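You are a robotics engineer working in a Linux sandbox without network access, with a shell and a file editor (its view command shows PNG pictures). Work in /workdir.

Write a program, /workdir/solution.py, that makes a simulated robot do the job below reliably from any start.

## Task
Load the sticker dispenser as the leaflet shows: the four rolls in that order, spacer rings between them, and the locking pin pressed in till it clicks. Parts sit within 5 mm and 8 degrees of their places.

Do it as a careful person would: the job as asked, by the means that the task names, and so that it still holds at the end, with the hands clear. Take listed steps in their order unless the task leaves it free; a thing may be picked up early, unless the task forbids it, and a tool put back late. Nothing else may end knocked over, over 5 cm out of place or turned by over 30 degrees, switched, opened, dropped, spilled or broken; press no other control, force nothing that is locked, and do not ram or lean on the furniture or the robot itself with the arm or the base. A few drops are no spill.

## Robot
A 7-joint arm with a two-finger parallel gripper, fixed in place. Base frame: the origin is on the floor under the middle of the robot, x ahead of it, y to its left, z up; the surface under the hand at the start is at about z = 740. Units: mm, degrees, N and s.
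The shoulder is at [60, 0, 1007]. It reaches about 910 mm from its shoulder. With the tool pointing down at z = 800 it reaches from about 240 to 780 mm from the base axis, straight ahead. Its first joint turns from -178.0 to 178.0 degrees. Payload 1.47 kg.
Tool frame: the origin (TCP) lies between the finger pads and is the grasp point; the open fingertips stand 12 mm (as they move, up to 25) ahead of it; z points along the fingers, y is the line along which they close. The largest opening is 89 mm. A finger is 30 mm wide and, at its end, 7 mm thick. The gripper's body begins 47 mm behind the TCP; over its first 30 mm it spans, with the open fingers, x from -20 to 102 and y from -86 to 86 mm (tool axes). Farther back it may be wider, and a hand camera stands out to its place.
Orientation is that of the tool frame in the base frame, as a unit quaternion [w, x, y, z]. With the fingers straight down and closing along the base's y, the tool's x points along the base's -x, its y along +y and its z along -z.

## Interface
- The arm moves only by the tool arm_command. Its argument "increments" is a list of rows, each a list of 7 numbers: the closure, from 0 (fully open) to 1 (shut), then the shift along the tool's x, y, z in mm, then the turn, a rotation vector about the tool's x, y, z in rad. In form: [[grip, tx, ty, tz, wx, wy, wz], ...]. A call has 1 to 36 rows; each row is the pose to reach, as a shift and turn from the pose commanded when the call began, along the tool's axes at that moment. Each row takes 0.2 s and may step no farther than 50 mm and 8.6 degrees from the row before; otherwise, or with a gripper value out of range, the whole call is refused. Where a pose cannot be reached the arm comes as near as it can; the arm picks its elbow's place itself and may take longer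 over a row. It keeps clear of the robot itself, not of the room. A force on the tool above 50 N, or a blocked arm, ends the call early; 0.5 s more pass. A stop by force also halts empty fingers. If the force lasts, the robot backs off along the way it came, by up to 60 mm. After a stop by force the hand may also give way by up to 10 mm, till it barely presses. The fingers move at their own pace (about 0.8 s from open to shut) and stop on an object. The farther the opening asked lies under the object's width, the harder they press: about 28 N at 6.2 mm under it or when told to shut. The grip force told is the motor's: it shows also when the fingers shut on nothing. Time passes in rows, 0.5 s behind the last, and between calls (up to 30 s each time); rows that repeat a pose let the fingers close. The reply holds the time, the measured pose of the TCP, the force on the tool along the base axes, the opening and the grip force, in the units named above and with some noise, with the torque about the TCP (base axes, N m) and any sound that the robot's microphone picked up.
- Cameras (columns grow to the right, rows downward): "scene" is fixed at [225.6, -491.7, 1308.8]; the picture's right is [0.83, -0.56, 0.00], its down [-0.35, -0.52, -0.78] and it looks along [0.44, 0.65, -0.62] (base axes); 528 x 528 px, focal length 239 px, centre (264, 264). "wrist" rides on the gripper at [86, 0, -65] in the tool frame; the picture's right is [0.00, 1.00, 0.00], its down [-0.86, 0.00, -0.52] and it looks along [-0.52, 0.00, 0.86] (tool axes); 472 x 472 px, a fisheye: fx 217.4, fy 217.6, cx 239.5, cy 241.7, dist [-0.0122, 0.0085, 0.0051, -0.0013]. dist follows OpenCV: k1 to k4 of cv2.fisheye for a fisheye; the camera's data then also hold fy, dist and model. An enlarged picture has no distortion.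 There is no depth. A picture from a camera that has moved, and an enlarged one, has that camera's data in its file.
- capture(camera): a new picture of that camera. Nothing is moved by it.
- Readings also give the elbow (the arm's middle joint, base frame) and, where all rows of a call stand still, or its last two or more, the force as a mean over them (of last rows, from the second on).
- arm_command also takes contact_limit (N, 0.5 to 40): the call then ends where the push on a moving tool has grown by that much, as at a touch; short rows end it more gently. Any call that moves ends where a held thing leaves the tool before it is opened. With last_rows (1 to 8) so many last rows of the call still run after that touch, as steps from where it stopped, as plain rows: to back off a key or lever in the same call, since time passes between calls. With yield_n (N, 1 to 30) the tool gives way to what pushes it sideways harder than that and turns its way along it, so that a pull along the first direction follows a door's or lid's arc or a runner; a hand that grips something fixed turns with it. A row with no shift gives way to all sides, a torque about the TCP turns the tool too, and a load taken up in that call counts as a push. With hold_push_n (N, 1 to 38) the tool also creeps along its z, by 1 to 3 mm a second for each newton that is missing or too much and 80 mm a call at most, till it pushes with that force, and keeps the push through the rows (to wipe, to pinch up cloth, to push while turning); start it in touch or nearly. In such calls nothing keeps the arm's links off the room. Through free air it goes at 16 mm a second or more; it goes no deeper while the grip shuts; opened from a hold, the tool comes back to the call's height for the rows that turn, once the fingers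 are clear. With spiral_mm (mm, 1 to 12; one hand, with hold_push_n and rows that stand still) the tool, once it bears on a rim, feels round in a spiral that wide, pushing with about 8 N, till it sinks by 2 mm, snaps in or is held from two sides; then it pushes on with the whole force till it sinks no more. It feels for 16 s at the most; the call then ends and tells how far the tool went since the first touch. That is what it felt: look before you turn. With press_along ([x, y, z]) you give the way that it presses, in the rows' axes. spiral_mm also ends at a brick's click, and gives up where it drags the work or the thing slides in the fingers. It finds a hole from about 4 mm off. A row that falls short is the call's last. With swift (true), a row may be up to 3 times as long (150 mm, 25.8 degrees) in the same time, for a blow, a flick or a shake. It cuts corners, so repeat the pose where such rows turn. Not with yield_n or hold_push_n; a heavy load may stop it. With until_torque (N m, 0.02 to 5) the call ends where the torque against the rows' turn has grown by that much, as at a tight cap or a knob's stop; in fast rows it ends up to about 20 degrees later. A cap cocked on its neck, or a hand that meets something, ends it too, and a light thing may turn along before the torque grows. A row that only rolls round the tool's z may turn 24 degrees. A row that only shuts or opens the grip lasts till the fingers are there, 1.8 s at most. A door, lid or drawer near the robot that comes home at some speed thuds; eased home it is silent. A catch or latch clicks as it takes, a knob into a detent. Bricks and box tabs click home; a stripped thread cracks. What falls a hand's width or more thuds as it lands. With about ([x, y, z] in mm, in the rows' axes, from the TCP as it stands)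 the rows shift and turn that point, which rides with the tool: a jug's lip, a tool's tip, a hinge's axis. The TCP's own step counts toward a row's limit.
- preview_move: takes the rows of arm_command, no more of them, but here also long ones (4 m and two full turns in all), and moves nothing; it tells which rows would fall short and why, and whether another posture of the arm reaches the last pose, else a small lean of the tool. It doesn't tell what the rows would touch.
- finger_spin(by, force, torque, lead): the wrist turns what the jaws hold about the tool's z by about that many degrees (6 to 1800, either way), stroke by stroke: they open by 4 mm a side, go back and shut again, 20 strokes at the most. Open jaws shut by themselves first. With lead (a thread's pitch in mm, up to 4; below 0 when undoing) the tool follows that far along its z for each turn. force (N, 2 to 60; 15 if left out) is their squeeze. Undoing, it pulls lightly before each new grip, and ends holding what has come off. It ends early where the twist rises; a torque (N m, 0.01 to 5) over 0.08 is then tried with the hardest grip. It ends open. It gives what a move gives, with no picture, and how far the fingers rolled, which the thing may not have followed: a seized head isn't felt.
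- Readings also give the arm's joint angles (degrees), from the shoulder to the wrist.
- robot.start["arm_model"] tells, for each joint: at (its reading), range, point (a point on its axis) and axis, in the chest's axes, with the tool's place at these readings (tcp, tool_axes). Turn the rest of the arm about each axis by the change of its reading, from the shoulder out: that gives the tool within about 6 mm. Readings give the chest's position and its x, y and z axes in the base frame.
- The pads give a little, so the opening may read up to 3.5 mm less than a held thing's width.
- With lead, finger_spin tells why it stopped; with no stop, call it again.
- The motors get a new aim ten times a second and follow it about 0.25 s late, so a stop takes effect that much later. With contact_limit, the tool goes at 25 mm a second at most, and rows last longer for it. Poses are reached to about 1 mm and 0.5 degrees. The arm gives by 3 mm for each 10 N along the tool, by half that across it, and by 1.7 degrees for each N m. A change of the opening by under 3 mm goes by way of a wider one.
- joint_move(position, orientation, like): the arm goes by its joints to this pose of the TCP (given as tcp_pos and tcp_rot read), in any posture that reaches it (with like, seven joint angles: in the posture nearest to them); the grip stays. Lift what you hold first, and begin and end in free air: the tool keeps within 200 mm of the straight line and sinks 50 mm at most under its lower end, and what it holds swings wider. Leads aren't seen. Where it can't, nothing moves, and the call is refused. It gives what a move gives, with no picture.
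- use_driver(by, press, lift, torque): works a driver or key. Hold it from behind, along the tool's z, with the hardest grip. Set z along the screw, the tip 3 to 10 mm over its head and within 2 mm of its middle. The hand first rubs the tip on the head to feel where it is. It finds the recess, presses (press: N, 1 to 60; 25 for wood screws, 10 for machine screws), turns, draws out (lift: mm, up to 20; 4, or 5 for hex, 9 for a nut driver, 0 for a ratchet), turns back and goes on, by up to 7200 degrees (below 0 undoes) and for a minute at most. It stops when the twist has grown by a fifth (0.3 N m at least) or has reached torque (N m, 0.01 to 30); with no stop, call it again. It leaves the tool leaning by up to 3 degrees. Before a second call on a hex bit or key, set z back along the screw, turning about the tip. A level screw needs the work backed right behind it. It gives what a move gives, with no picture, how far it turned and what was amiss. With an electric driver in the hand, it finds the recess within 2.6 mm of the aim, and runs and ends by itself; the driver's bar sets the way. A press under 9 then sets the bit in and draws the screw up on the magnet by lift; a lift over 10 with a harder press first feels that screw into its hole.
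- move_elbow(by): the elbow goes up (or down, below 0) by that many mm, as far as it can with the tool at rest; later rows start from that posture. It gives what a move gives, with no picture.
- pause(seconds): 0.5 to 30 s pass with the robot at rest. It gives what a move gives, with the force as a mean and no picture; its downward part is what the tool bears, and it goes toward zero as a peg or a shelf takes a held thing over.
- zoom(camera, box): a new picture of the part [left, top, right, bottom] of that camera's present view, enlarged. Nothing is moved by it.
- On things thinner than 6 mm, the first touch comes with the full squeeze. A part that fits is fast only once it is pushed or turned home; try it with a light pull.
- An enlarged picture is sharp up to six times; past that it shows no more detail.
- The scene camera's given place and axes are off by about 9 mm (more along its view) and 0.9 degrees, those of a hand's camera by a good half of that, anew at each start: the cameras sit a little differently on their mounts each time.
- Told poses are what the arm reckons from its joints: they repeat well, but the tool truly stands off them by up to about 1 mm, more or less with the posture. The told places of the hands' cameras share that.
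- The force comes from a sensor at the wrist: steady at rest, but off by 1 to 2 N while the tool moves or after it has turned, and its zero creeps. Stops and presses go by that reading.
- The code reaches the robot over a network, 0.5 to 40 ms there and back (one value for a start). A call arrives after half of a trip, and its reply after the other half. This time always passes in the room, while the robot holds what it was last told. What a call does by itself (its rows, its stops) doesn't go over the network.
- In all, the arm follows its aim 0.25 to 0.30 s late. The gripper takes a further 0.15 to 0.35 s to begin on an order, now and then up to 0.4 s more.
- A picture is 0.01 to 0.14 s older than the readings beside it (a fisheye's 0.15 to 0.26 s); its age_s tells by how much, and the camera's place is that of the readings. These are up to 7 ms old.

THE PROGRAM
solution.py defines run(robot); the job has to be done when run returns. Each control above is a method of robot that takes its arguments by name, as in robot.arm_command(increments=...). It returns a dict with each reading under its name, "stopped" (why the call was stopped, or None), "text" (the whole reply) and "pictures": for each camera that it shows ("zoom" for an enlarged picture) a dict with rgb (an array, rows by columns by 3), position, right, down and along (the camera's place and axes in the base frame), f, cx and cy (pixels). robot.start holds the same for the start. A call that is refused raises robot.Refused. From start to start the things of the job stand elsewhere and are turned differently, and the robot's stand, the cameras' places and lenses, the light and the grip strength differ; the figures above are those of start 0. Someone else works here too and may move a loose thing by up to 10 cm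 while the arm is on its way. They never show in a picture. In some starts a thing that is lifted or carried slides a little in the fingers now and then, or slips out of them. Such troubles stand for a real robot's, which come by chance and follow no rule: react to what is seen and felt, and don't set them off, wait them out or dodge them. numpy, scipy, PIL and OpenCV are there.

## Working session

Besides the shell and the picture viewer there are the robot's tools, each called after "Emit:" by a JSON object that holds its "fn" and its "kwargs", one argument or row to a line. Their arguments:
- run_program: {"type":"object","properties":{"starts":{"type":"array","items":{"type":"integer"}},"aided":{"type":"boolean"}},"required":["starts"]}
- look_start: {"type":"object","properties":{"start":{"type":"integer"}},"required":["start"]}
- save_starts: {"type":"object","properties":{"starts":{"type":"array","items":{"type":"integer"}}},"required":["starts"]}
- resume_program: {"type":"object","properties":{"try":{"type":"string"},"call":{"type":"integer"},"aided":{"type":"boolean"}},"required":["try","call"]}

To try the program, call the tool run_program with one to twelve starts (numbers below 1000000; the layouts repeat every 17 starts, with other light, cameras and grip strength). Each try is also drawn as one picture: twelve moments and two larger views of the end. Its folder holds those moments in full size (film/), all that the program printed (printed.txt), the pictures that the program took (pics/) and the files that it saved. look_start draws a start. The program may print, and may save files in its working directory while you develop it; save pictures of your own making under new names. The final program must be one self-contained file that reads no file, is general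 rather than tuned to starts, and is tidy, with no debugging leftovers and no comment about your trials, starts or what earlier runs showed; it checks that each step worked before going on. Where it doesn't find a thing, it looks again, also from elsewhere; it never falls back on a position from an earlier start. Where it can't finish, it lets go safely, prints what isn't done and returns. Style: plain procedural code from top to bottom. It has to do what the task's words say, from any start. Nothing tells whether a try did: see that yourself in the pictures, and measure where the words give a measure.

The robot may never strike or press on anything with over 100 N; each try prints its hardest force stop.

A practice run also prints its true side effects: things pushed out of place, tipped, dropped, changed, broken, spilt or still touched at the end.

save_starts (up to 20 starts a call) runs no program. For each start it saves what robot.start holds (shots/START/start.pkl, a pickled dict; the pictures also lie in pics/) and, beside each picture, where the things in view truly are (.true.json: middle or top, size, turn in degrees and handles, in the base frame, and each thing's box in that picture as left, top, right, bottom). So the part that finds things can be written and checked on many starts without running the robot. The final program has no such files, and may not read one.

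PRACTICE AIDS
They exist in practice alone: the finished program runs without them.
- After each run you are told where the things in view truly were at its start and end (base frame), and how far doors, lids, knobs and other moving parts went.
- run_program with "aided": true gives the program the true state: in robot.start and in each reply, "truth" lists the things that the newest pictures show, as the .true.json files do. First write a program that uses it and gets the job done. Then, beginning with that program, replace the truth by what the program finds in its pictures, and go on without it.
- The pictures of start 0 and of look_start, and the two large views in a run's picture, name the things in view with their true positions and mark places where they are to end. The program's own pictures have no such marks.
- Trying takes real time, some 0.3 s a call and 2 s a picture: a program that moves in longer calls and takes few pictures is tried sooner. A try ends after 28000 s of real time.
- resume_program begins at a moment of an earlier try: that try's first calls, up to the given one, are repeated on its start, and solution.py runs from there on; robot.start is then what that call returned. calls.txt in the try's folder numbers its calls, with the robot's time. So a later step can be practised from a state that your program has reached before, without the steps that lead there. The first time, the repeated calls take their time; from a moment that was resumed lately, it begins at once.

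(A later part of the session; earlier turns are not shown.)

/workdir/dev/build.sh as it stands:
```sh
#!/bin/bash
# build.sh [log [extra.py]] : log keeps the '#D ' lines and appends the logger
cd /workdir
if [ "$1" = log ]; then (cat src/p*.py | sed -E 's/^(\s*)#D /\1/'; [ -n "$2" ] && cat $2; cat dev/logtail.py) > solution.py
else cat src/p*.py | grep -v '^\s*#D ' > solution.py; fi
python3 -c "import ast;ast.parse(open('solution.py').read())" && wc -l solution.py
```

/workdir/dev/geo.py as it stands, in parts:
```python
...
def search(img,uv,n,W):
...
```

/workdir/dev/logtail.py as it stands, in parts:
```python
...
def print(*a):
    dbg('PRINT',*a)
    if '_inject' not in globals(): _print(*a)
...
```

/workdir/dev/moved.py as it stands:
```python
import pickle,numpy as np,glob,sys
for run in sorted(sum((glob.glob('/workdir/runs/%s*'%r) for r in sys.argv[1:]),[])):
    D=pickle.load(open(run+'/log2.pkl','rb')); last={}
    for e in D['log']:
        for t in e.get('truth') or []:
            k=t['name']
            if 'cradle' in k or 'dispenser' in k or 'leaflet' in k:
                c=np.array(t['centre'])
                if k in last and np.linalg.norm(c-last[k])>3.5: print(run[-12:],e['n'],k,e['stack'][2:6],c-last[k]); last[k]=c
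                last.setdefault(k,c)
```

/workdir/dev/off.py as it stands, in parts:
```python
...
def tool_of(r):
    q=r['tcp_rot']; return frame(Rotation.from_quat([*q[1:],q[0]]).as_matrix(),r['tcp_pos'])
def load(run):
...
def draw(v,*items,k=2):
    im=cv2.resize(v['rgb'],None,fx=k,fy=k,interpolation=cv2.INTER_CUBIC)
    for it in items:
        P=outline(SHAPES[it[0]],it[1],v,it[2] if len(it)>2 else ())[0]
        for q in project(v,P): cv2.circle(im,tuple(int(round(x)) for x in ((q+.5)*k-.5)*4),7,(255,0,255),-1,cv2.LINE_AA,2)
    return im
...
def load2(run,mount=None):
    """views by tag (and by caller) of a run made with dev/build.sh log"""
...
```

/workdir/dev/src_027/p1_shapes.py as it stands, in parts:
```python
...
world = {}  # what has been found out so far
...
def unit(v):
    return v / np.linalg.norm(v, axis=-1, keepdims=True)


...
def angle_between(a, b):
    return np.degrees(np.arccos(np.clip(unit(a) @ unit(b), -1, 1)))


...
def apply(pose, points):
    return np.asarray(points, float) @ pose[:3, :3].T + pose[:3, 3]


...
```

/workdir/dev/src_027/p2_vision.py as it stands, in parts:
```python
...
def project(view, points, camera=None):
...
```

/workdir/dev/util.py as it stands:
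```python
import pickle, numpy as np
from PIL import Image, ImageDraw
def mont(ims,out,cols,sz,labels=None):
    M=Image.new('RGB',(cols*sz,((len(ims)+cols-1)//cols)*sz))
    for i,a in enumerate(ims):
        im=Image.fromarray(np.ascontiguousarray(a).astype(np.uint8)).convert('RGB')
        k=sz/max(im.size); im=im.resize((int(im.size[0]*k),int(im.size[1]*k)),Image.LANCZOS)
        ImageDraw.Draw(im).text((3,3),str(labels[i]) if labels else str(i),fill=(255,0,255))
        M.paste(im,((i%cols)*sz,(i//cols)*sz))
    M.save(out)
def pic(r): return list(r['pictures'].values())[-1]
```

View /tmp/m.png

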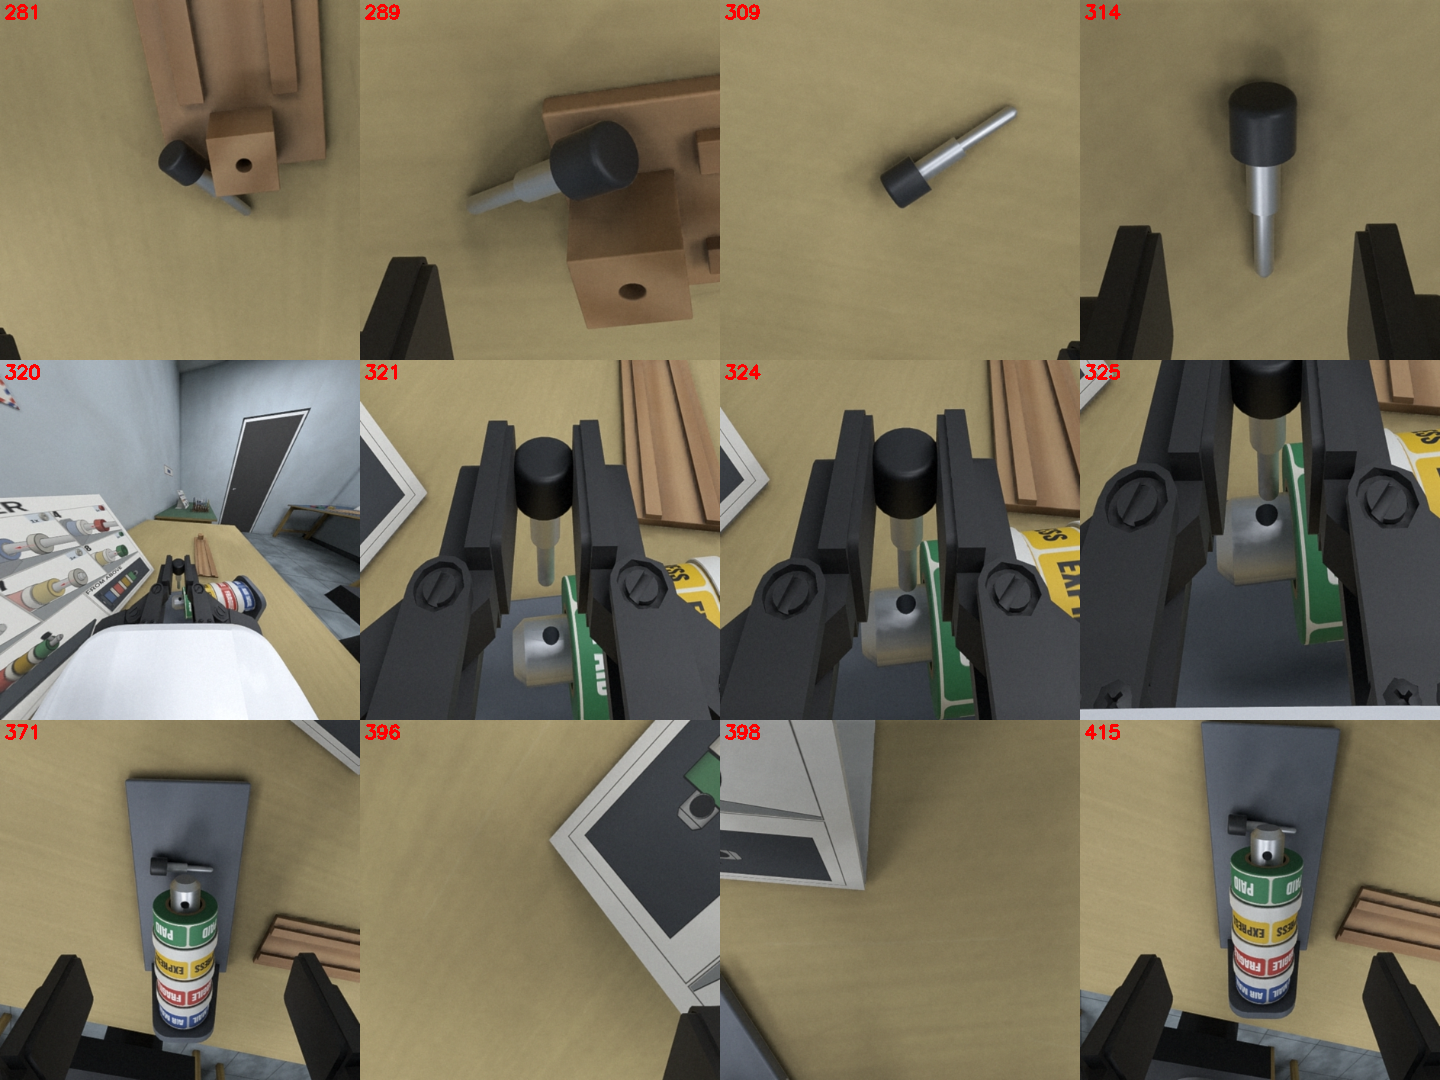

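```bash
cd /workdir; for r in runs/023* runs/024* runs/026*; do python3 - $r <<'EOF'
import sys,re
r=sys.argv[1]; L=open(r+'/mylog.txt').read().split('\n'); out=[]; inpin=False
for l in L:
    if 'start_pin' in l: inpin=True
    m=re.match(r'\[(\d+)\] (.*)',l)
    if not m: continue
    t=re.sub(r'\s+',' ',m[2])
    if t.startswith('grip pin'): out.append('G'+re.search(r'\[.*?\] \[.*?\]',t)[0])
    if inpin and t.startswith('ease'): 
        a=t.split(); out.append('%s/%s'%(a[1][:4],a[2][:3]))
    if inpin and t.startswith('arm_command rest<move<start_pin') and out and '/' in out[-1]: out.append('|')
    if inpin and t.startswith('PRINT') and 'Done' not in t: out.append(t[19:60])
print(r[5:],' '.join(out)[:420])
EOF
done
```

```text
023_start68 G[0. 0. 1.] [0. 0. 8.] 6.14/0.2 1.74/2.4
023_start69 G[-1. 0. 0.] [-16. 0. 20.] G[ 0.66 -0.71 0.24] [-6. 0. 20.] G[-1. 0. 0.] [-16. 0. 20.] G[ 0.66 -0.71 0.24] [-6. 0. 20.] G[0.66 0.71 0.24] [-6. 0. 20.] G[0.66 0.71 0.24] [-6. 0. 20.] G[0.74 0. 0.67] [-7. 0. 20.] 2.92/-0. 2.82/2.0
023_start70 G[0. 0. 1.] [0. 0. 8.] 1.56/1.2 1.56/0.8
023_start71 G[0. 0. 1.] [0. 0. 8.] 2.27/1.0 2.17/2.3
023_start72 G[0. 0. 1.] [0. 0. 8.] 2.08/0.1 1.78/1.8
023_start74 G[0. 0. 1.] [0. 0. 8.] 15.0/2.2 15.0/2.3 14.8/2.2 14.7/2.2 | 14.9/2.3 14.9/2.8 14.9/2.5 14.9/3.0 | 14.9/2.2 0.03/2.0
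023_start75 G[-0.94 0. 0.34] [-15.4 0. 23.42] G[ 0.66 -0.71 0.24] [ 0. 0. 15.] G[-1. 0. 0.] [-16. 0. 20.] G[ 0.66 -0.71 0.24] [ 0. 0. 21.] G[0.74 0. 0.67] [-7. 0. 20.] -0.1/0.7
023_start81 G[-0.17 0. 0.98] [0. 0. 8.] 0.71/1.8
023_start83 G[-0.58 -0.71 0.41] [-6. 0. 20.] G[0.74 0. 0.67] [-3. 0. 21.] 3.26/-0. 1.76/1.8
023_start84 G[0. 0. 1.] [0. 0. 8.] 14.7/2.2 14.7/2.4 14.6/2.7 14.6/2.2 | 14.6/3.3 14.6/3.2 14.6/3.0 14.7/3.2 | 14.6/2.1 14.6/2.9 14.5/2.6 14.7/2.2 | 14.6/2.9 14.6/2.7 14.6/2.4 14.6/2.9 | 14.3/2.2 14.2/2.4 14.2/2.4 14.2/2.5 | 14.2/2.7 14.1/2.9 14.2/2.9 13.9/2.9 | 14.2/2.6 14.2/3.0 14.4/3.6 14.0/2.9 |  the pin does not go into its hole 3.21/1.3 3.31/2.6 3.31/4.2
024_start100 G[-0.58 -0.71 0.41] [-6. 0. 20.] G[0.74 0. 0.67] [-3. 0. 21.] 3.06/-1. 1.26/1.9
024_start86 G[-1. 0. 0.] [-16. 0. 20.] G[-1. 0. 0.] [-16. 0. 20.] 1.78/-0. 1.78/1.7
024_start90 G[-0.17 0. 0.98] [0. 0. 8.] 0.63/1.6
024_start92 G[-0.94 0. 0.34] [-15.4 0. 23.42] G[ 0.66 -0.71 0.24] [ 0. 0. 15.] G[ 0.66 -0.71 0.24] [ 0. 0. 21.] G[0.74 0. 0.67] [-7. 0. 20.] 13.8/1.7 0.87/1.9
024_start93 G[-0.17 0. 0.98] [0. 0. 8.] 8.93/1.7 8.93/1.8 8.93/1.7 8.83/2.1 | 8.93/1.9 8.83/2.7 8.93/1.8 8.93/2.1 | 0.43/0.1
024_start94 G[-0.5 0. 0.87] [0. 0. 8.]  the part 'pin' has slipped out of the fi G[-0.85 0.42 -0.31] [-6. 0. 20.] G[-0.85 0.42 -0.31] [-6. 0. 20.] G[0.74 0. 0.67] [-3. 0. 21.] 0.93/1.7
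024_start95 G[1. 0. 0.] [-42. 0. 20.] G[1. 0. 0.] [-42. 0. 20.] G[0.74 0. 0.67] [-7. 0. 18.] 5.69/0.6 1.29/2.1
024_start96 G[-0.94 0. -0.34] [-6. 0. 20.] G[-0.94 0. -0.34] [-6. 0. 20.] G[0.74 0. 0.67] [-7. 0. 20.] 17.9/2.5 | 2.13/1.0 1.93/2.6
024_start97 G[-0.17 0. 0.98] [0. 0. 8.] 5.05/0.7 0.35/0.6
024_start99 G[-0.34 0. 0.94] [0. 0. 8.] 1.62/-0. 1.62/0.0
026_start112 G[0.85 0. 0.53] [ 0. 0. 19.] G[1. 0. 0.] [-42. 0. 20.] G[ 0.71 -0.71 0. ] [-6. 0. 20.] G[1. 0. 0.] [-42. 0. 20.] G[ 0.71 -0.71 0. ] [-6. 0. 20.] G[0.74 0. 0.67] [-7. 0. 20.] 0.93/1.1
026_start113 G[-0.94 0. -0.34] [40.98 0. 37.1 ] G[-0.94 0. -0.34] [40.98 0. 37.1 ] G[-0.94 0. -0.34] [-6. 0. 20.] G[-0.94 0. -0.34] [-6. 0. 20.] G[0.74 0. 0.67] [-7. 0. 20.] 0.62/1.3
026_start114 G[-0.17 0. 0.98] [0. 0. 8.] 7.22/2.4 7.12/2.4 7.12/2.8 6.92/2.5 | 6.82/2.5 6.72/2.7 6.72/2.4 7.12/2.6 | 0.72/0.6
026_start115 G[-0.17 0. 0.98] [0. 0. 8.] 2.90/0.2 2.70/1.8
```

```bash
cd /workdir; for r in 023_start74 023_start84 024_start93 026_start114; do echo == $r; python3 - runs/$r <<'EOF'
import sys,re
r=sys.argv[1]; L=open(r+'/mylog.txt').read().split('\n'); inpin=False; k=0
for l in L:
    if 'start_pin' in l: inpin=True
    if 'press_pin' in l: break
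    m=re.match(r'\[(\d+)\] (.*)',l)
    if not m or not inpin: continue
    t=re.sub(r'(\d\.\d\d)\d+',r'\1',re.sub(r'\s+',' ',m[2]))
    if t.startswith(('held','dispenser ','PRINT')): print(m[1],t[:120]); k=0
    if t.startswith('ease'):
        k+=1
        if k%4==1: print(m[1],t)
EOF
done
```

```text
== 023_start74
287 dispenser 0.91 [-0.56 -0.74 0. ] -0.00
288 held pin 0.61 [-0.03 -0.68 -0.53] [0.48 0.08 0. ]
288 held pin 0.63 [-2.3 -0.65 3.29] [0.58 3.48 0. ]
291 held pin 0.64 [-0.18 0.26 0.69] [-0.2 0.1 -0. ]
291 held pin 0.67 [-6.88 0.54 7.4 ] [0.09 6.56 0.06]
292 dispenser 0.89 [0.01 0.21 0. ] 0.16
295 ease 15.03 2.20 [0.3 0.2 0. ] True
305 ease 14.93 2.30 [-0.4 -0.4 0. ] True
315 ease 14.93 2.20 [-0.4 0.4 0. ] True
== 023_start84
258 dispenser 0.94 [-0.64 -0.18 0. ] 0.10
259 held pin 0.69 [ 0.14 0.63 -0.55] [0.2 0.17 0. ]
259 held pin 0.80 [-4.05 0.5 3.68] [0.03 6.54 0. ]
262 held pin 0.62 [ 0.1 0.16 -0.11] [-0.21 0.25 -0. ]
262 held pin 0.72 [-5.5 0.19 4.91] [-0.31 7.4 0.02]
263 dispenser 0.86 [ 0.24 -0.06 0. ] -0.04
266 ease 14.77 2.20 [-0.4 0.7 0. ] True
276 ease 14.67 3.30 [-0.1 0.1 0. ] True
286 ease 14.67 2.10 [-0.2 0.2 0. ] True
296 ease 14.67 2.90 [ 0.1 -0.2 0. ] True
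306 ease 14.37 2.20 [-0.5 0.4 0. ] True
316 ease 14.27 2.70 [0.1 0.2 0. ] True
326 ease 14.27 2.60 [0.3 0.5 0. ] True
333 PRINT Trying again: the pin does not go into its hole
336 dispenser 0.94 [-0.18 -0.28 0. ] 0.02
337 held pin 0.63 [ 0.69 -0.01 -2.49] [0.1 0.75 0. ]
337 held pin 0.82 [-6.72 0.06 4.9 ] [-0.11 16.99 -0. ]
340 held pin 0.83 [ 0.01 -0.4 -0.07] [-0.05 0.19 0.01]
340 held pin 0.83 [ 0.08 -0.36 -0.13] [-0.02 0.26 0. ]
341 dispenser 0.94 [0.19 0.12 0. ] -0.05
344 ease 3.21 1.30 [ 1.8 -0.4 0. ] True
== 024_start93
292 dispenser 0.88 [-0.15 -0.68 0. ] 0.33
293 held pin 0.72 [-0.01 -0.12 -0.89] [-0.41 0.82 -0.01]
293 held pin 0.85 [-6.94 0.22 5.26] [-0.11 5.33 -0. ]
296 held pin 0.83 [ 0.12 0.24 -0.19] [-0.14 0.14 0.01]
296 held pin 0.81 [-0.04 0.25 0.01] [-0.14 0.26 0.01]
297 dispenser 0.88 [0.04 0.29 0. ] -0.28
300 ease 8.93 1.70 [0.2 0. 0. ] True
310 ease 8.93 1.90 [ 1.8 -0.9 0. ] True
319 ease 0.43 0.10 [0.2 0.9 0. ] False
== 026_start114
772 dispenser 0.12 [-1.59 0.9 0. ] -2.92
779 dispenser 0.93 [ 0.83 -0.11 0. ] 0.10
781 dispenser 0.77 [-0.32 0.51 0. ] 0.02
782 held pin 0.68 [ 0.01 -0.49 0.8 ] [-1.08 0.33 -0. ]
782 held pin 0.84 [-6.83 -0.22 7.61] [-1.16 4.35 -0. ]
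785 held pin 0.84 [ 0.16 0.09 -0.25] [ 0.22 0.12 -0.02]
785 held pin 0.84 [ 0.13 0.11 -0.19] [ 0.24 0.18 -0.02]
786 dispenser 0.89 [ 0.01 -0.4 0. ] 0.14
789 ease 7.22 2.40 [-0.2 -0.3 0. ] True
799 ease 6.82 2.50 [ 0. -0.4 0. ] True
808 ease 0.72 0.60 [-2.5 -0.1 0. ] False
```

```bash
cd /workdir; cat dev/b.py; python3 - <<'EOF'
import pickle
D=pickle.load(open('/workdir/runs/023_start74/log2.pkl','rb'))
for e in D['log']:
    if 'start_pin' in e['stack'] and e['call']=='zoom': print(e['n'],e['stack'][:3],[t for t in e.get('truth',[]) if 'pin' in t['name'] or 'disp' in t['name']])
EOF
```

```text
import re,time
exec(open('/workdir/dev/off.py').read())
for f in sorted(glob.glob('/workdir/src/p*.py')): exec(compile(re.sub(r'(?m)^(\s*)#D ',r'\1',open(f).read()),f,'exec'))
def setup(run,n,V=None):
    V=V or load2(run); e=[e for e in world['log'] if e['n']==n][0]; world['mount']=e['mount']; world['places']=dict(e['places']); world['loaded']={}; world['failed grips']=[]
    arm['aim']=tool_of([x for x in world['log'] if x['n']<=n and 'tcp_pos' in x][-1]); arm['held']=e['held']; return V
def survey_map(V): map_table([v for v in V['all'] if v['e']['stack'][1]=='survey'][:5])
287 ['close_up', 'start_pin', 'load_pin'] [{'name': 'sticker dispenser', 'centre': [629.0, -216.0, 794.0], 'size': [240.0, 110.0, 109.0], 'yaw': -151.0, 'tilt': 0, 'foot_top_z': [740.0, 849.0]}, {'name': 'locking pin', 'centre': [590.0, -237.0, 901.0], 'size': [18.0, 18.0, 63.0], 'yaw': 155.0, 'tilt': 1, 'foot_top_z': [870.0, 933.0]}]
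288 ['close_up', 'check_held', 'start_pin'] [{'name': 'sticker dispenser', 'centre': [629.0, -216.0, 794.0], 'size': [240.0, 110.0, 109.0], 'yaw': -151.0, 'tilt': 0, 'foot_top_z': [740.0, 849.0]}, {'name': 'locking pin', 'centre': [590.0, -237.0, 902.0], 'size': [18.0, 18.0, 63.0], 'yaw': 155.0, 'tilt': 1, 'foot_top_z': [870.0, 933.0]}]
291 ['close_up', 'check_held', 'start_pin'] [{'name': 'sticker dispenser', 'centre': [629.0, -216.0, 794.0], 'size': [240.0, 110.0, 109.0], 'yaw': -151.0, 'tilt': 0, 'foot_top_z': [740.0, 849.0]}, {'name': 'locking pin', 'centre': [590.0, -236.0, 864.0], 'size': [18.0, 18.0, 63.0], 'yaw': 155.0, 'tilt': 0, 'foot_top_z': [833.0, 896.0]}]
292 ['close_up', 'start_pin', 'load_pin'] [{'name': 'sticker dispenser', 'centre': [629.0, -216.0, 794.0], 'size': [240.0, 110.0, 109.0], 'yaw': -151.0, 'tilt': 0, 'foot_top_z': [740.0, 849.0]}, {'name': 'locking pin', 'centre': [590.0, -236.0, 864.0], 'size': [18.0, 18.0, 63.0], 'yaw': 155.0, 'tilt': 0, 'foot_top_z': [833.0, 896.0]}]
```

```bash
cd /workdir; cat > /tmp/p1.py <<'EOF'
exec(open('/workdir/dev/b.py').read())
np.set_printoptions(precision=1,suppress=True)
for r in sorted(glob.glob('/workdir/runs/02[346]*')):
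    D=pickle.load(open(r+'/log2.pkl','rb')); L=D['log']
    for i,e in enumerate(L):
        if e['call']=='zoom' and e['stack'][:2]==['close_up','start_pin'] and L[i-1]['call']=='zoom':
            t=[t for t in e['truth'] if 'pin' in t['name']]
            if not t: continue
            t=t[0]; tool=tool_of([x for x in L[:i] if 'tcp_pos' in x][-1]); P=tool@e['held'][1]; c=apply(P,21.55*X)
            cam=tool@e['mount']; s=unit((cam[:3,3]-c)*[1,1,0]); d=np.array(t['centre'])-c
            print(r[-12:],e['n'],'true-believed: toward %.1f beside %.1f z %.1f'%(d@s,d@np.cross(Z,s),d[2]),'tilt true',t['tilt'],'believed %.1f'%angle_between(P[:3,0],-Z),'seat',e['held'][1][:3,0].round(2).tolist(),e['held'][1][:3,3])
EOF
python3 /tmp/p1.py; cat dev/off.py | head -40
```

```text
/023_start68 324 true-believed: toward -0.8 beside -1.0 z -1.5 tilt true 1 believed 0.3 seat [0.02, 0.01, 1.0] [-0.2 -0.4  7.4]
/023_start69 326 true-believed: toward -2.4 beside -0.3 z -0.9 tilt true 1 believed 0.2 seat [0.75, 0.01, 0.67] [-5.1 -0.9 19.4]
/023_start70 281 true-believed: toward 0.1 beside -0.7 z 0.4 tilt true 1 believed 0.5 seat [0.01, -0.01, 1.0] [ 0.1 -0.8  8.7]
/023_start71 272 true-believed: toward -0.1 beside -0.2 z -0.0 tilt true 0 believed 0.4 seat [0.0, 0.02, 1.0] [-0.  -0.2  8.3]
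/023_start72 267 true-believed: toward 2.1 beside -0.8 z 1.2 tilt true 1 believed 1.4 seat [0.02, -0.0, 1.0] [ 0.2 -0.2  9.2]
/023_start74 292 true-believed: toward 1.5 beside 0.3 z -1.2 tilt true 0 believed 0.2 seat [0.0, -0.0, 1.0] [-0.2 -0.4  8.2]
/023_start75 471 true-believed: toward -2.4 beside 1.1 z -0.2 tilt true 0 believed 0.3 seat [0.74, -0.01, 0.67] [-6.   1.  17.6]
/023_start81 304 true-believed: toward -0.6 beside -0.5 z -2.0 tilt true 1 believed 0.8 seat [-0.14, -0.0, 0.99] [0.6 0.1 5.7]
/023_start83 374 true-believed: toward -0.2 beside 0.7 z -0.5 tilt true 1 believed 0.3 seat [0.74, 0.01, 0.67] [-2.4  0.1 20.9]
/023_start84 263 true-believed: toward 2.8 beside 0.2 z -0.9 tilt true 1 believed 0.3 seat [0.01, 0.0, 1.0] [0.2 0.8 7.3]
/023_start84 341 true-believed: toward 6.5 beside 0.6 z 1.6 tilt true 8 believed 0.4 seat [0.3, 0.0, 0.95] [-6.4  0.5 12.3]
024_start100 280 true-believed: toward -2.1 beside -1.3 z -0.2 tilt true 0 believed 0.3 seat [0.74, 0.05, 0.67] [-1.6 -0.7 19.9]
/024_start86 257 true-believed: toward -0.0 beside 0.6 z 0.0 tilt true 0 believed 0.4 seat [-1.0, -0.01, -0.02] [-16.3  -0.2  19.6]
/024_start90 313 true-believed: toward -1.0 beside -0.8 z -1.9 tilt true 0 believed 0.5 seat [-0.17, 0.0, 0.99] [-0.2 -0.6  7.3]
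/024_start92 274 true-believed: toward -3.4 beside 1.1 z -0.6 tilt true 0 believed 0.1 seat [0.74, 0.0, 0.67] [-4.3  0.5 17.9]
/024_start93 297 true-believed: toward 5.5 beside 0.4 z 5.0 tilt true 4 believed 0.4 seat [-0.08, 0.0, 1.0] [-7.5  0.5 12. ]
/024_start94 418 true-believed: toward -2.6 beside -0.1 z -0.5 tilt true 1 believed 0.3 seat [0.74, 0.0, 0.67] [-2.3 -0.1 19.8]
/024_start95 277 true-believed: toward -1.2 beside 0.7 z -3.4 tilt true 0 believed 0.3 seat [0.74, 0.01, 0.67] [-7.2  0.2 18.4]
/024_start96 281 true-believed: toward -2.6 beside -0.9 z -4.8 tilt true 0 believed 0.3 seat [0.74, -0.0, 0.67] [-5.6 -0.6 16.8]
/024_start97 261 true-believed: toward 3.8 beside 0.3 z 5.4 tilt true 0 believed 6.6 seat [-0.07, -0.02, 1.0] [-7.7 -0.2 13.2]
/024_start99 264 true-believed: toward 0.6 beside 1.7 z 0.4 tilt true 1 believed 0.2 seat [-0.35, -0.02, 0.94] [-0.1  0.8  8.8]
026_start112 463 true-believed: toward -2.6 beside 0.4 z -0.1 tilt true 1 believed 0.1 seat [0.74, -0.0, 0.67] [-6.  -0.5 18. ]
026_start113 445 true-believed: toward -2.0 beside -0.2 z -0.3 tilt true 0 believed 0.1 seat [0.75, -0.01, 0.66] [-5.4 -0.2 19.4]
026_start114 786 true-believed: toward 5.0 beside 0.4 z 7.4 tilt true 4 believed 0.2 seat [-0.1, 0.02, 1.0] [-7.8 -0.1 14.1]
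026_start115 482 true-believed: toward -0.6 beside 0.3 z -1.0 tilt true 0 believed 0.4 seat [-0.15, -0.02, 0.99] [0.2 1.  7.6]
# offline helpers: load the sources and logs
import sys,pickle,time,numpy as np
sys.path.insert(0,'/workdir/dev')
from util import mont,pic
import os
for f in sorted(os.listdir('/workdir/src')):
    if f.startswith('p') and f.endswith('.py'): exec(compile(open('/workdir/src/'+f).read(),f,'exec'))
np.set_printoptions(precision=2,suppress=True,linewidth=170)
def tool_of(r):
    q=r['tcp_rot']; return frame(Rotation.from_quat([*q[1:],q[0]]).as_matrix(),r['tcp_pos'])
def load(run):
    L=pickle.load(open(f'/workdir/runs/{run}/log.pkl','rb')); s=L[0][1]; world.clear()
    world['told mount']=world['mount']=inverse(tool_of(s))@camera_pose(s['pictures']['wrist']); world['table']=740.; world['places']={}
    V={}
    for t,r in L[1:]:
        if t=='scene' or 'last' not in r: continue
        v=make_view(pic(r),r['last']['grip_width']); v['truth']=r.get('truth'); v['rgb']=pic(r)['rgb']; V.setdefault(t,[]).append(v)
    learn_table_colour((V.get('survey') or list(V.values())[0])[0]['image'])
    return V
def true_pose(t):
    c=np.array(t['centre']); n=t['name']; R=turn(Z*t['yaw'])
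    if 'dispenser' in n or 'cradle' in n: return frame(R,[c[0],c[1],740])
    if 'leaflet' in n: return frame(R,[c[0],c[1],740]-R[:,1]*92)
    if 'pin' in n:
        ax=-(R@turn(X*t['tilt']))[:,2]; return along(ax,c-21.5*ax)
    return frame(turn(Z*(t['yaw']+90)),c)
def kind(t):
    n=t['name']; return {'sticker dispenser':'dispenser','spacer ring':'ring','locking pin':'pin','roll cradle':'cradle','spacer cradle':None}.get(n,n.split()[0])
def things(v,k): return [true_pose(t) for t in v['truth'] if kind(t)==k]
def draw(v,*items,k=2):
    im=cv2.resize(v['rgb'],None,fx=k,fy=k,interpolation=cv2.INTER_CUBIC)
    for it in items:
        P=outline(SHAPES[it[0]],it[1],v,it[2] if len(it)>2 else ())[0]
        for q in project(v,P): cv2.circle(im,tuple(int(round(x)) for x in ((q+.5)*k-.5)*4),7,(255,0,255),-1,cv2.LINE_AA,2)
    return im
RUNS=['009_start%d'%s for s in (1,2,3,7,9,10,11,15)]
import json,glob
def start_truth(run):
    n=int(run.split('start')[1])%17
    T=json.load(open(glob.glob(f'/workdir/shots/{n}/pics/*scene.true.json')[0]))
```

```bash
cd /workdir; dev/build.sh log; sed -n 293,298p runs/023_start74/calls.txt
```

```text
1789 solution.py
293 562.3 s arm_command
294 563.5 s arm_command
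295 564.7 s arm_command
296 565.8 s arm_command
297 566.9 s arm_command
298 568.1 s arm_command
```

Emit:
{"fn": "run_program", "kwargs": {
  "starts": [134,143],
  "aided": true
}}

```text
start 134: the program ran to its end; ended at 638 s after 322 calls; force stops 0; side effects: none; picture: runs/029_start134/film.png
truly, at the start (base frame, mm): sticker dispenser middle [628.0, 51.0, 794.0], turned 18.0 degrees; blue sticker roll middle [609.0, -221.0, 775.0], turned -174.0 degrees; spacer ring middle [612.0, 413.0, 777.0], turned -34.0 degrees; red sticker roll middle [597.0, -101.0, 775.0], turned -174.0 degrees; spacer ring middle [581.0, 368.0, 777.0], turned -34.0 degrees; yellow sticker roll middle [615.0, -280.0, 775.0], turned -174.0 degrees; spacer ring middle [550.0, 322.0, 777.0], turned -34.0 degrees; green sticker roll middle [603.0, -161.0, 775.0], turned -174.0 degrees; locking pin middle [603.0, -362.0, 752.0], turned -145.0 degrees; spacer cradle middle [581.0, 368.0, 747.0], turned -124.0 degrees
truly, at the end (base frame, mm): sticker dispenser middle [628.0, 51.0, 794.0], turned 18.0 degrees; blue sticker roll middle [543.0, 23.0, 814.0], turned 108.0 degrees; spacer ring middle [631.0, 52.0, 814.0], turned 108.0 degrees; red sticker roll middle [578.0, 34.0, 814.0], turned 108.0 degrees; spacer ring middle [596.0, 40.0, 814.0], turned 108.0 degrees; yellow sticker roll middle [613.0, 46.0, 814.0], turned 108.0 degrees; spacer ring middle [561.0, 28.0, 814.0], turned 108.0 degrees; green sticker roll middle [649.0, 58.0, 814.0], turned 109.0 degrees; locking pin middle [668.0, 64.0, 831.0], turned -30.0 degrees; leaflet middle [931.0, 138.0, 873.0], turned -101.0 degrees; roll cradle middle [610.0, -210.0, 759.0], turned -85.0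 degrees; spacer cradle middle [581.0, 367.0, 747.0], turned -124.0 degrees
Done: blue, ring 1, red, ring 2, yellow, ring 3, green and the pin are in place.

start 143: the program ran to its end; ended at 650 s after 325 calls; force stops 0; side effects: none; picture: runs/029_start143/film.png
truly, at the start (base frame, mm): sticker dispenser middle [647.0, 129.0, 794.0], turned -111.0 degrees; blue sticker roll middle [538.0, -185.0, 775.0], turned -162.0 degrees; spacer ring middle [631.0, 455.0, 777.0], turned -28.0 degrees; red sticker roll middle [500.0, -71.0, 775.0], turned -162.0 degrees; spacer ring middle [605.0, 407.0, 777.0], turned -28.0 degrees; yellow sticker roll middle [557.0, -242.0, 775.0], turned -162.0 degrees; spacer ring middle [579.0, 358.0, 777.0], turned -28.0 degrees; green sticker roll middle [519.0, -128.0, 775.0], turned -162.0 degrees; spacer cradle middle [605.0, 407.0, 747.0], turned -118.0 degrees
truly, at the end (base frame, mm): sticker dispenser middle [647.0, 130.0, 794.0], turned -111.0 degrees; blue sticker roll middle [679.0, 213.0, 814.0], turned 159.0 degrees; spacer ring middle [646.0, 126.0, 814.0], turned -21.0 degrees; red sticker roll middle [666.0, 178.0, 814.0], turned 159.0 degrees; spacer ring middle [659.0, 161.0, 814.0], turned 159.0 degrees; yellow sticker roll middle [652.0, 144.0, 814.0], turned -21.0 degrees; spacer ring middle [672.0, 196.0, 814.0], turned 160.0 degrees; green sticker roll middle [639.0, 109.0, 814.0], turned -21.0 degrees; locking pin middle [632.0, 90.0, 831.0], turned -155.0 degrees; leaflet middle [921.0, 208.0, 873.0], turned -97.0 degrees; roll cradle middle [522.0, -179.0, 759.0], turned -78.0 degrees; spacer cradle middle [604.0, 407.0, 747.0], turned -118.0 degrees
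Done: blue, ring 1, red, ring 2, yellow, ring 3, green and the pin are in place.
```

```bash
cd /workdir; python3 dev/moved.py 029; for r in 029_start134 029_start143; do echo == $r; python3 - runs/$r <<'EOF'
import sys,re
r=sys.argv[1]; L=open(r+'/mylog.txt').read().split('\n'); inpin=False; k=0
for l in L:
    if 'find_pin' in l: inpin=True
    if 'press_pin' in l: break
    m=re.match(r'\[(\d+)\] (.*)',l)
    if not m or not inpin: continue
    t=re.sub(r'(\d\.\d\d)\d+',r'\1',re.sub(r'\s+',' ',m[2]))
    if t.startswith(('held','dispenser ','PRINT','ease','grip','look pin','refit')): print(m[1],t[:150])
EOF
done; sed -i 's/02\[346\]\*/029*/' /tmp/p1.py; python3 /tmp/p1.py
```

```text
029_start143 271 roll cradle ['feel', '<genexpr>', 'pick_up', 'load_pin'] [-13.  -3.   0.]
== 029_start134
267 look pin 0.73 [ 593.44 -345.84 757.73] [ 0.56 -0.77 -0.32]
267 grip pin 399 [-0.58 -0.71 0.41] [-6. 0. 20.] 34.19 {'opening': np.float64(51.18), 'backward': True} 0 7.43 [array([ 0., 0., 55.])]
271 refit pin 0.76 [-0.08 -0.07 -0.06] 0.50
288 look pin 0.65 [ 457.1 -376.59 748.92] [-0.73 0.67 -0.13]
288 grip pin 23 [-1. 0. 0.] [-6. 0. 20.] 17.50 {'opening': np.float64(34.5), 'backward': True} 0 8.02 [array([ 0., 0., 55.])]
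288 grip pin 23 [-1. 0. 0.] [-6. 0. 20.] 17.50 {'opening': np.float64(34.5), 'backward': True} 2 8.02 [array([ 0., 0., 55.])]
292 refit pin 0.74 [0.28 0.23 0.06] 0.25
298 dispenser 0.93 [-1.2 -0.25 0. ] -0.23
299 held pin 0.74 [-0.46 -0.95 -0.26] [-0.02 0.32 -0.19]
299 held pin 0.79 [-7.41 -0.94 8.65] [-0.01 -3.82 -0.11]
302 held pin 0.73 [-0.31 0.21 -0.36] [-0. 0.01 -0.01]
302 held pin 0.76 [-8.45 0.22 10.19] [ -0.04 -13.01 0.05]
303 dispenser 0.64 [0.12 0.04 0. ] -0.08
305 ease 0.75 1.70 [ 0.3 -0.3 0. ] False
== 029_start143
263 look pin 0.67 [ 585.57 -266.9 763.48] [ 0.66 -0.73 -0.21]
263 grip pin 71 [-0.94 0. 0.34] [-15.4 0. 23.42] 17.50 {'opening': np.float64(24.49), 'backward': True} 0 7.86 [array([ 0., 0., 55.])]
263 grip pin 364 [ 0.66 -0.71 0.24] [ 0. 0. 15.] 43.50 {'opening': np.float64(60.50), 'backward': True} 0 3.41 [array([ 0., 0., 55.])]
263 grip pin 366 [ 0.66 -0.71 0.24] [ 0. 0. 21.] 43.33 {'opening': np.float64(60.33), 'backward': True} 2 3.41 [array([ 0., 0., 55.])]
267 refit pin 0.78 [ 0.17 -0.05 0.31] 0.35
286 look pin 0.69 [470.76 217.56 750.27] [ 0.32 0.94 -0.14]
286 grip pin 11 [0.74 0. 0.67] [-7. 0. 18.] 17.50 {'opening': np.float64(34.5), 'backward': True} 14 34.14 [array([ 0., 0., 55.])]
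290 refit pin 0.59 [-0.22 -1.25 0.49] 2.23
297 dispenser 0.85 [0.25 1.69 0. ] -0.14
298 held pin 0.72 [-0.27 -0.41 -2.38] [ 0.04 0.1 -0.27]
298 held pin 0.71 [-0.24 -0.41 -1.51] [ 0.03 3.2 -0.22]
301 held pin 0.73 [-0.55 0.04 0.97] [ 0.02 -0.22 -0.15]
301 held pin 0.79 [ 0.29 0. -0.66] [-0.01 -4.65 -0.1 ]
302 dispenser 0.76 [-1.52 0.34 0. ] -0.15
305 ease 14.99 2.70 [0. 0.3 0. ] True
309 ease 13.89 1.40 [ 0. -0.9 0. ] True
310 ease 1.89 2.10 [-0.2 0.2 0. ] False
029_start134 303 true-believed: toward 0.1 beside 0.5 z 0.4 tilt true 1 believed 0.1 seat [-1.0, 0.0, 0.01] [-6.7 -0.7 19.3]
029_start143 302 true-believed: toward -1.0 beside -0.7 z -1.1 tilt true 1 believed 0.1 seat [0.74, -0.01, 0.67] [-6.9 -0.4 16.4]
```

```bash
cd /workdir; sed -n 40,70p dev/off.py; cat > /tmp/p2.py <<'EOF'
exec(open('/workdir/dev/b.py').read())
C=[]
for r in sorted(glob.glob('/workdir/runs/02[3469]*')):
    run=r.split('/')[-1]; V=load2(run); L=world['log']
    for v in V['all']:
        e=v['e']
        if e['stack'][:3]==['close_up','check_held','start_pin']:
            t=[t for t in e['truth'] if 'pin' in t['name']]
            if not t: continue
            prev=[x for x in L if x['n']<e['n']]
            cl=[x for x in prev if x['stack'][:3]==['send','set_opening','close_on']][-1]
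            first=[x for x in L if x['n']==cl['n']+1][0]
            nxt=[x for x in L if x['n']==e['n']+1][0]
            v['layers']={}
            C.append(dict(run=run,n=e['n'],view=v,mount=e['mount'],held=e['held'][1],after=nxt['held'] and nxt['held'][1],planned=first['held'][1],grasp=tool_of(cl),truth=t[0],tool=tool_of([x for x in prev if 'tcp_pos' in x][-1]),colour=world['table colour'],places=e['places']))
pickle.dump(C,open('/tmp/pins.pkl','wb')); print(len(C))
EOF
python3 /tmp/p2.py
```

```text
    T=json.load(open(glob.glob(f'/workdir/shots/{n}/pics/*scene.true.json')[0]))
    T=T if isinstance(T,list) else T['things']
    return T
def err(p,t): 
    if p is None: return None
    d=inverse(t)@p; return np.r_[d[:3,3],turn_of(d[:3,:3])].round(1)
def tr(run,k): return [true_pose(t) for t in start_truth(run) if kind(t)==k]
from PIL import Image
def load2(run,mount=None):
    """views by tag (and by caller) of a run made with dev/build.sh log"""
    D=pickle.load(open(f'/workdir/runs/{run}/log2.pkl','rb')); world.clear()
    world.update({'told mount':D['told'],'mount':D['told'] if mount is None else mount,'table':740.,'places':{}})
    files=sorted((f for f in glob.glob(f'/workdir/runs/{run}/pics/*.png') if '/000_' not in f),key=lambda f:int(os.path.basename(f).split('_')[0]))
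    V={}; world['log']=D['log']; [e['stack'].extend(['']*3) for e in D['log']]; T=list(D['start'].get('truth') or [])
    for e in D['log']:
        for k,p in e['pics'].items():
            if e['call'] not in('capture','zoom'): continue
            p=dict(p); p['rgb']=np.array(Image.open(files.pop(0)).convert('RGB'))
            v=make_view(p,e['opening']); v.update(rgb=p['rgb'],truth=e.get('truth'),e=e,n=e['n']); V.setdefault(e['tag'] or e['stack'][1],[]).append(v); V.setdefault('all',[]).append(v)
    learn_table_colour(V['all'][0]['image'])
    return V
def tr2(V,k):
    out=[]
    for v in V['all']:
        for p in things(v,k):
            if all(distance(p,q)>5 for q in out): out.append(p)
    return out
RUNS2=['011_start1','011_start9']+['012_start%d'%s for s in (20,24,27,28,29,31,32,22,33,25)]
def dbg(*a): print(*[round(float(x),2) if isinstance(x,float) else x for x in a])
def derr(p,t):
    d=inverse(t)@p; a=d[:3,0]*np.sign(d[0,0]); return np.r_[d[:3,3],np.degrees(a[1:])].round(1)
54
```

```bash
cd /workdir; cat > /tmp/p3.py <<'EOF'
exec(open('/workdir/dev/b.py').read())
C=pickle.load(open('/tmp/pins.pkl','rb')); ims=[]
for c in C:
    if (c['run'],) and c['run'] in('024_start93','023_start84','023_start69','029_start134') and sum(1 for i in ims if i[0]==c['run'])<1:
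        world['mount']=c['mount']; world['table colour']=c['colour']; v=c['view']
        for p in c['planned'],c['after']:
            im=draw(v,('pin',c['tool']@p),k=1 if v['rgb'].shape[0]>700 else 2); h=im.shape[0]
            q=project(v,apply(c['tool']@p,21*X)[None])[0]*(h/v['rgb'].shape[0]); x0=int(np.clip(q[0]-h*.2,0,h*.6))
            ims.append((c['run'],cv2.resize(im[:,x0:x0+int(h*.4)],(300,750))))
        print(c['run'],v['rgb'].shape,c['planned'][:3,3],c['after'][:3,3])
cv2.imwrite('/tmp/m.png',np.hstack([i[1] for i in ims])[...,::-1])
EOF
python3 /tmp/p3.py
```

```text
023_start69 (472, 472, 3) [-7.  0. 20.] [-5.25 -0.75 19.33]
023_start84 (472, 472, 3) [0. 0. 8.] [0.13 0.63 7.45]
024_start93 (472, 472, 3) [0. 0. 8.] [-7.64  0.22 12.19]
029_start134 (472, 472, 3) [-6.  0. 20.] [-6.42 -0.95 19.68]
```

View /tmp/m.png

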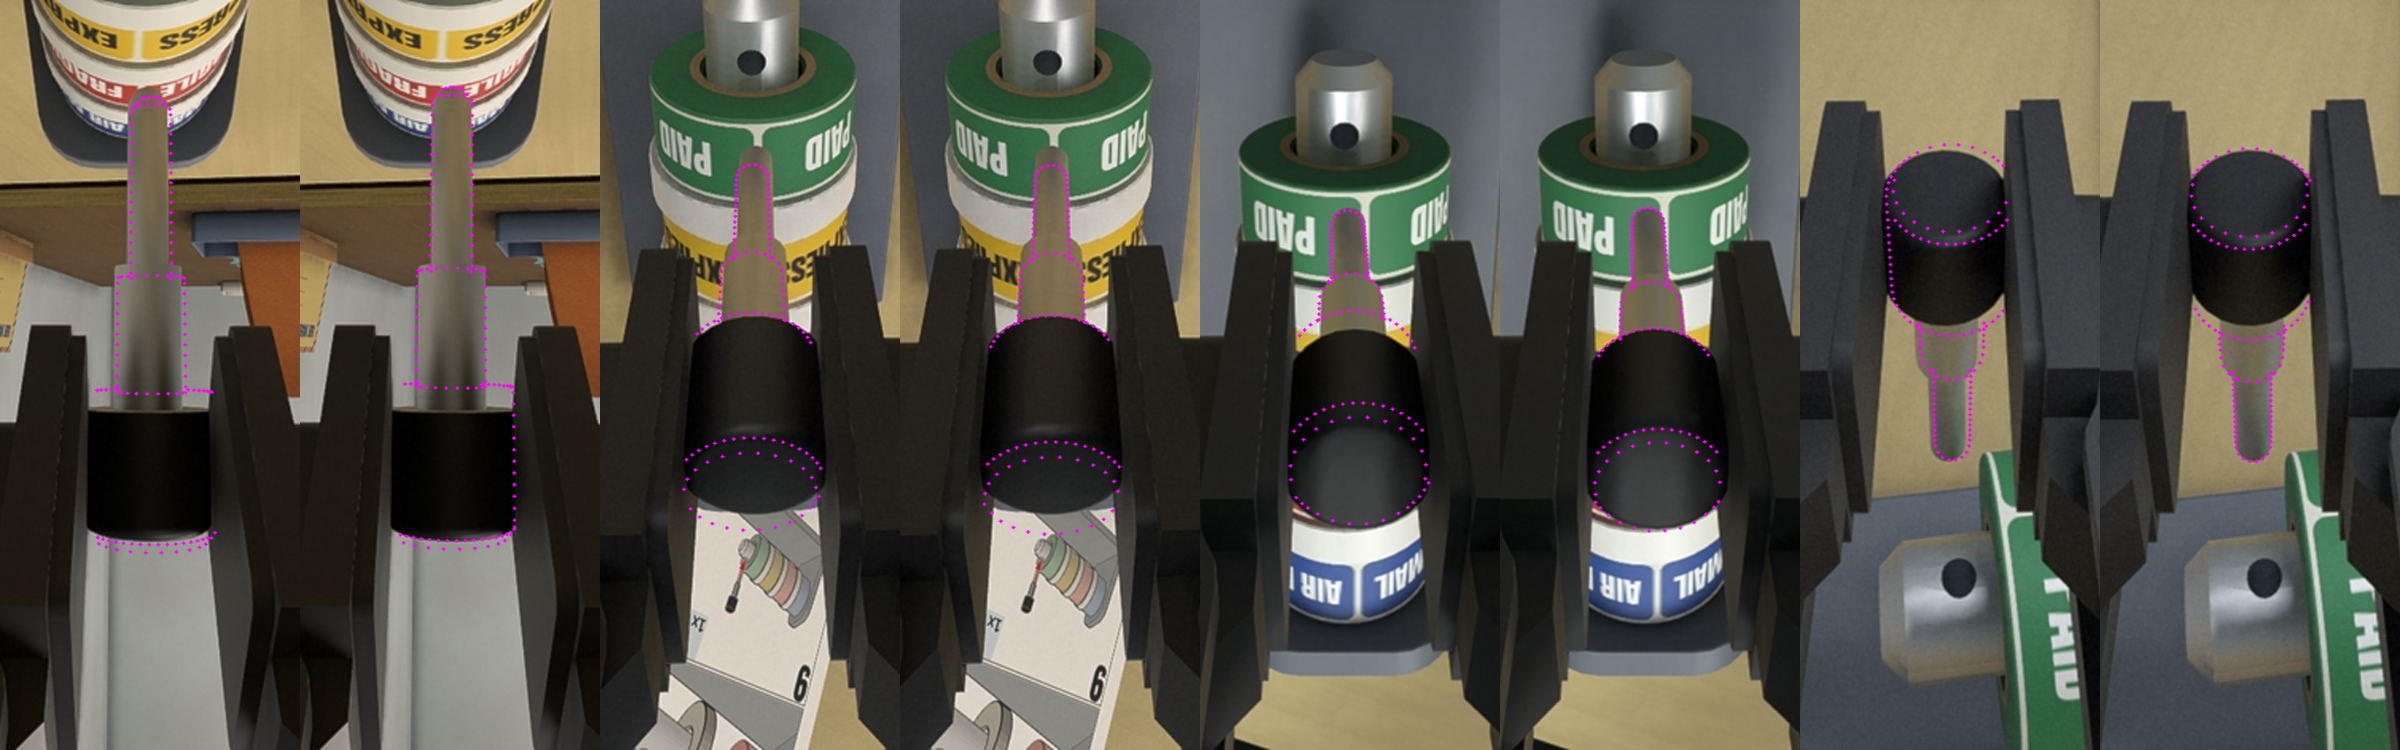

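```bash
cd /workdir; cat dev/refit.py | head -50; cat > /tmp/p4.py <<'EOF'
exec(open('/workdir/dev/b.py').read())
C=pickle.load(open('/tmp/pins.pkl','rb')); ims=[]
for c in C:
    if abs(c['planned'][0,0]-0.74)<0.02 and c['run'] not in [i[0] for i in ims] and len(ims)<6:
        world['mount']=c['mount']; v=c['view']; q=project(v,apply(c['tool']@c['after'],21*X)[None])[0]; x0=int(q[0]-55); y0=int(max(0,q[1]-165))
        im=(255*(v['rgb'][y0:y0+330,x0:x0+110]/255.)**0.7).astype(np.uint8)
        ims.append((c['run'],cv2.resize(im,(330,990),interpolation=cv2.INTER_CUBIC)))
cv2.imwrite('/tmp/m.png',np.hstack([i[1] for i in ims])[...,::-1])
EOF
python3 /tmp/p4.py
```

```text
exec(open('/workdir/dev/off.py').read())
from scipy.spatial import cKDTree
def refit(build,par,items,rounds=5,reach=(2,1.5,1,1,1),fixed=(),lee=(3,3,3,1,1,1)):
    """items: [view,pose,mount,others]; each view has its own free pose"""
    keys=[k for k in par if k not in fixed]
    for it in range(rounds):
        sh=build(par); tree=cKDTree(np.c_[sh['edges'][:,0],3*abs(sh['edges'][:,1])]); D=[]
        for k in keys:
            s2=build(par|{k:par[k]+.05}); E2=s2['edges']; j=cKDTree(np.c_[E2[:,0],3*abs(E2[:,1])]).query(tree.data)[1]
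            d=E2[j,0]-sh['edges'][:,0]; d-=E2[j,1]*(d*E2[j,1]).sum(1)[:,None]; d/=.05; d[np.linalg.norm(d,axis=1)>2]=0; D.append(d)
        D=np.array(D); H=np.eye(len(keys))*1e-1; g=np.zeros(len(keys)); t3=cKDTree(sh['edges'][:,0]); res=[]
        for item in items:
            vs,pose,world['mount'],oth,world['table colour']=item
            pose=item[1]=refine(sh,pose,vs,(reach[it],),lee,oth); n=len(keys); Hh=np.zeros((n+6,n+6)); gg=np.zeros(n+6)
            for v in vs:
                P,A,C,_=outline(sh,pose,v,oth,2000)
                if len(P)<8: continue
                goal,N,st,off=find_edges(v,P,A,C,reach[it]); sc=pixels_per_mm(v,P.mean(0))
                idx=t3.query(apply(inverse(pose),P))[1]; px=project(v,P)
                dirs=[D[k][idx]@pose[:3,:3].T for k in range(len(keys))]+[np.broadcast_to(e,P.shape) for e in np.eye(3)]+[np.cross(e,P-pose[:3,3])/57 for e in np.eye(3)]
                J=np.column_stack([((project(v,P+.01*d)-px)*N).sum(1)/.01 for d in dirs])/sc; r=off/sc
                w=st/(1+(r/(.4*reach[it]))**2)**2; Hh+=J.T@(J*w[:,None]); gg+=J.T@(w*r); res+=list(r[st>.5])
            B=Hh[:n,n:]@np.linalg.inv(Hh[n:,n:]+np.diag(1/(np.array(lee)+1e-3)**2)*.1); H+=Hh[:n,:n]-B@Hh[n:,:n]; g+=gg[:n]-B@gg[n:]
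        st=np.linalg.solve(H,g); par={**par,**{k:par[k]+s for k,s in zip(keys,st)}}
        if it in(0,rounds-1): print('mad %.3f'%np.median(np.abs(res)),{k:round(float(v),2) for k,v in par.items()})
    return par
```

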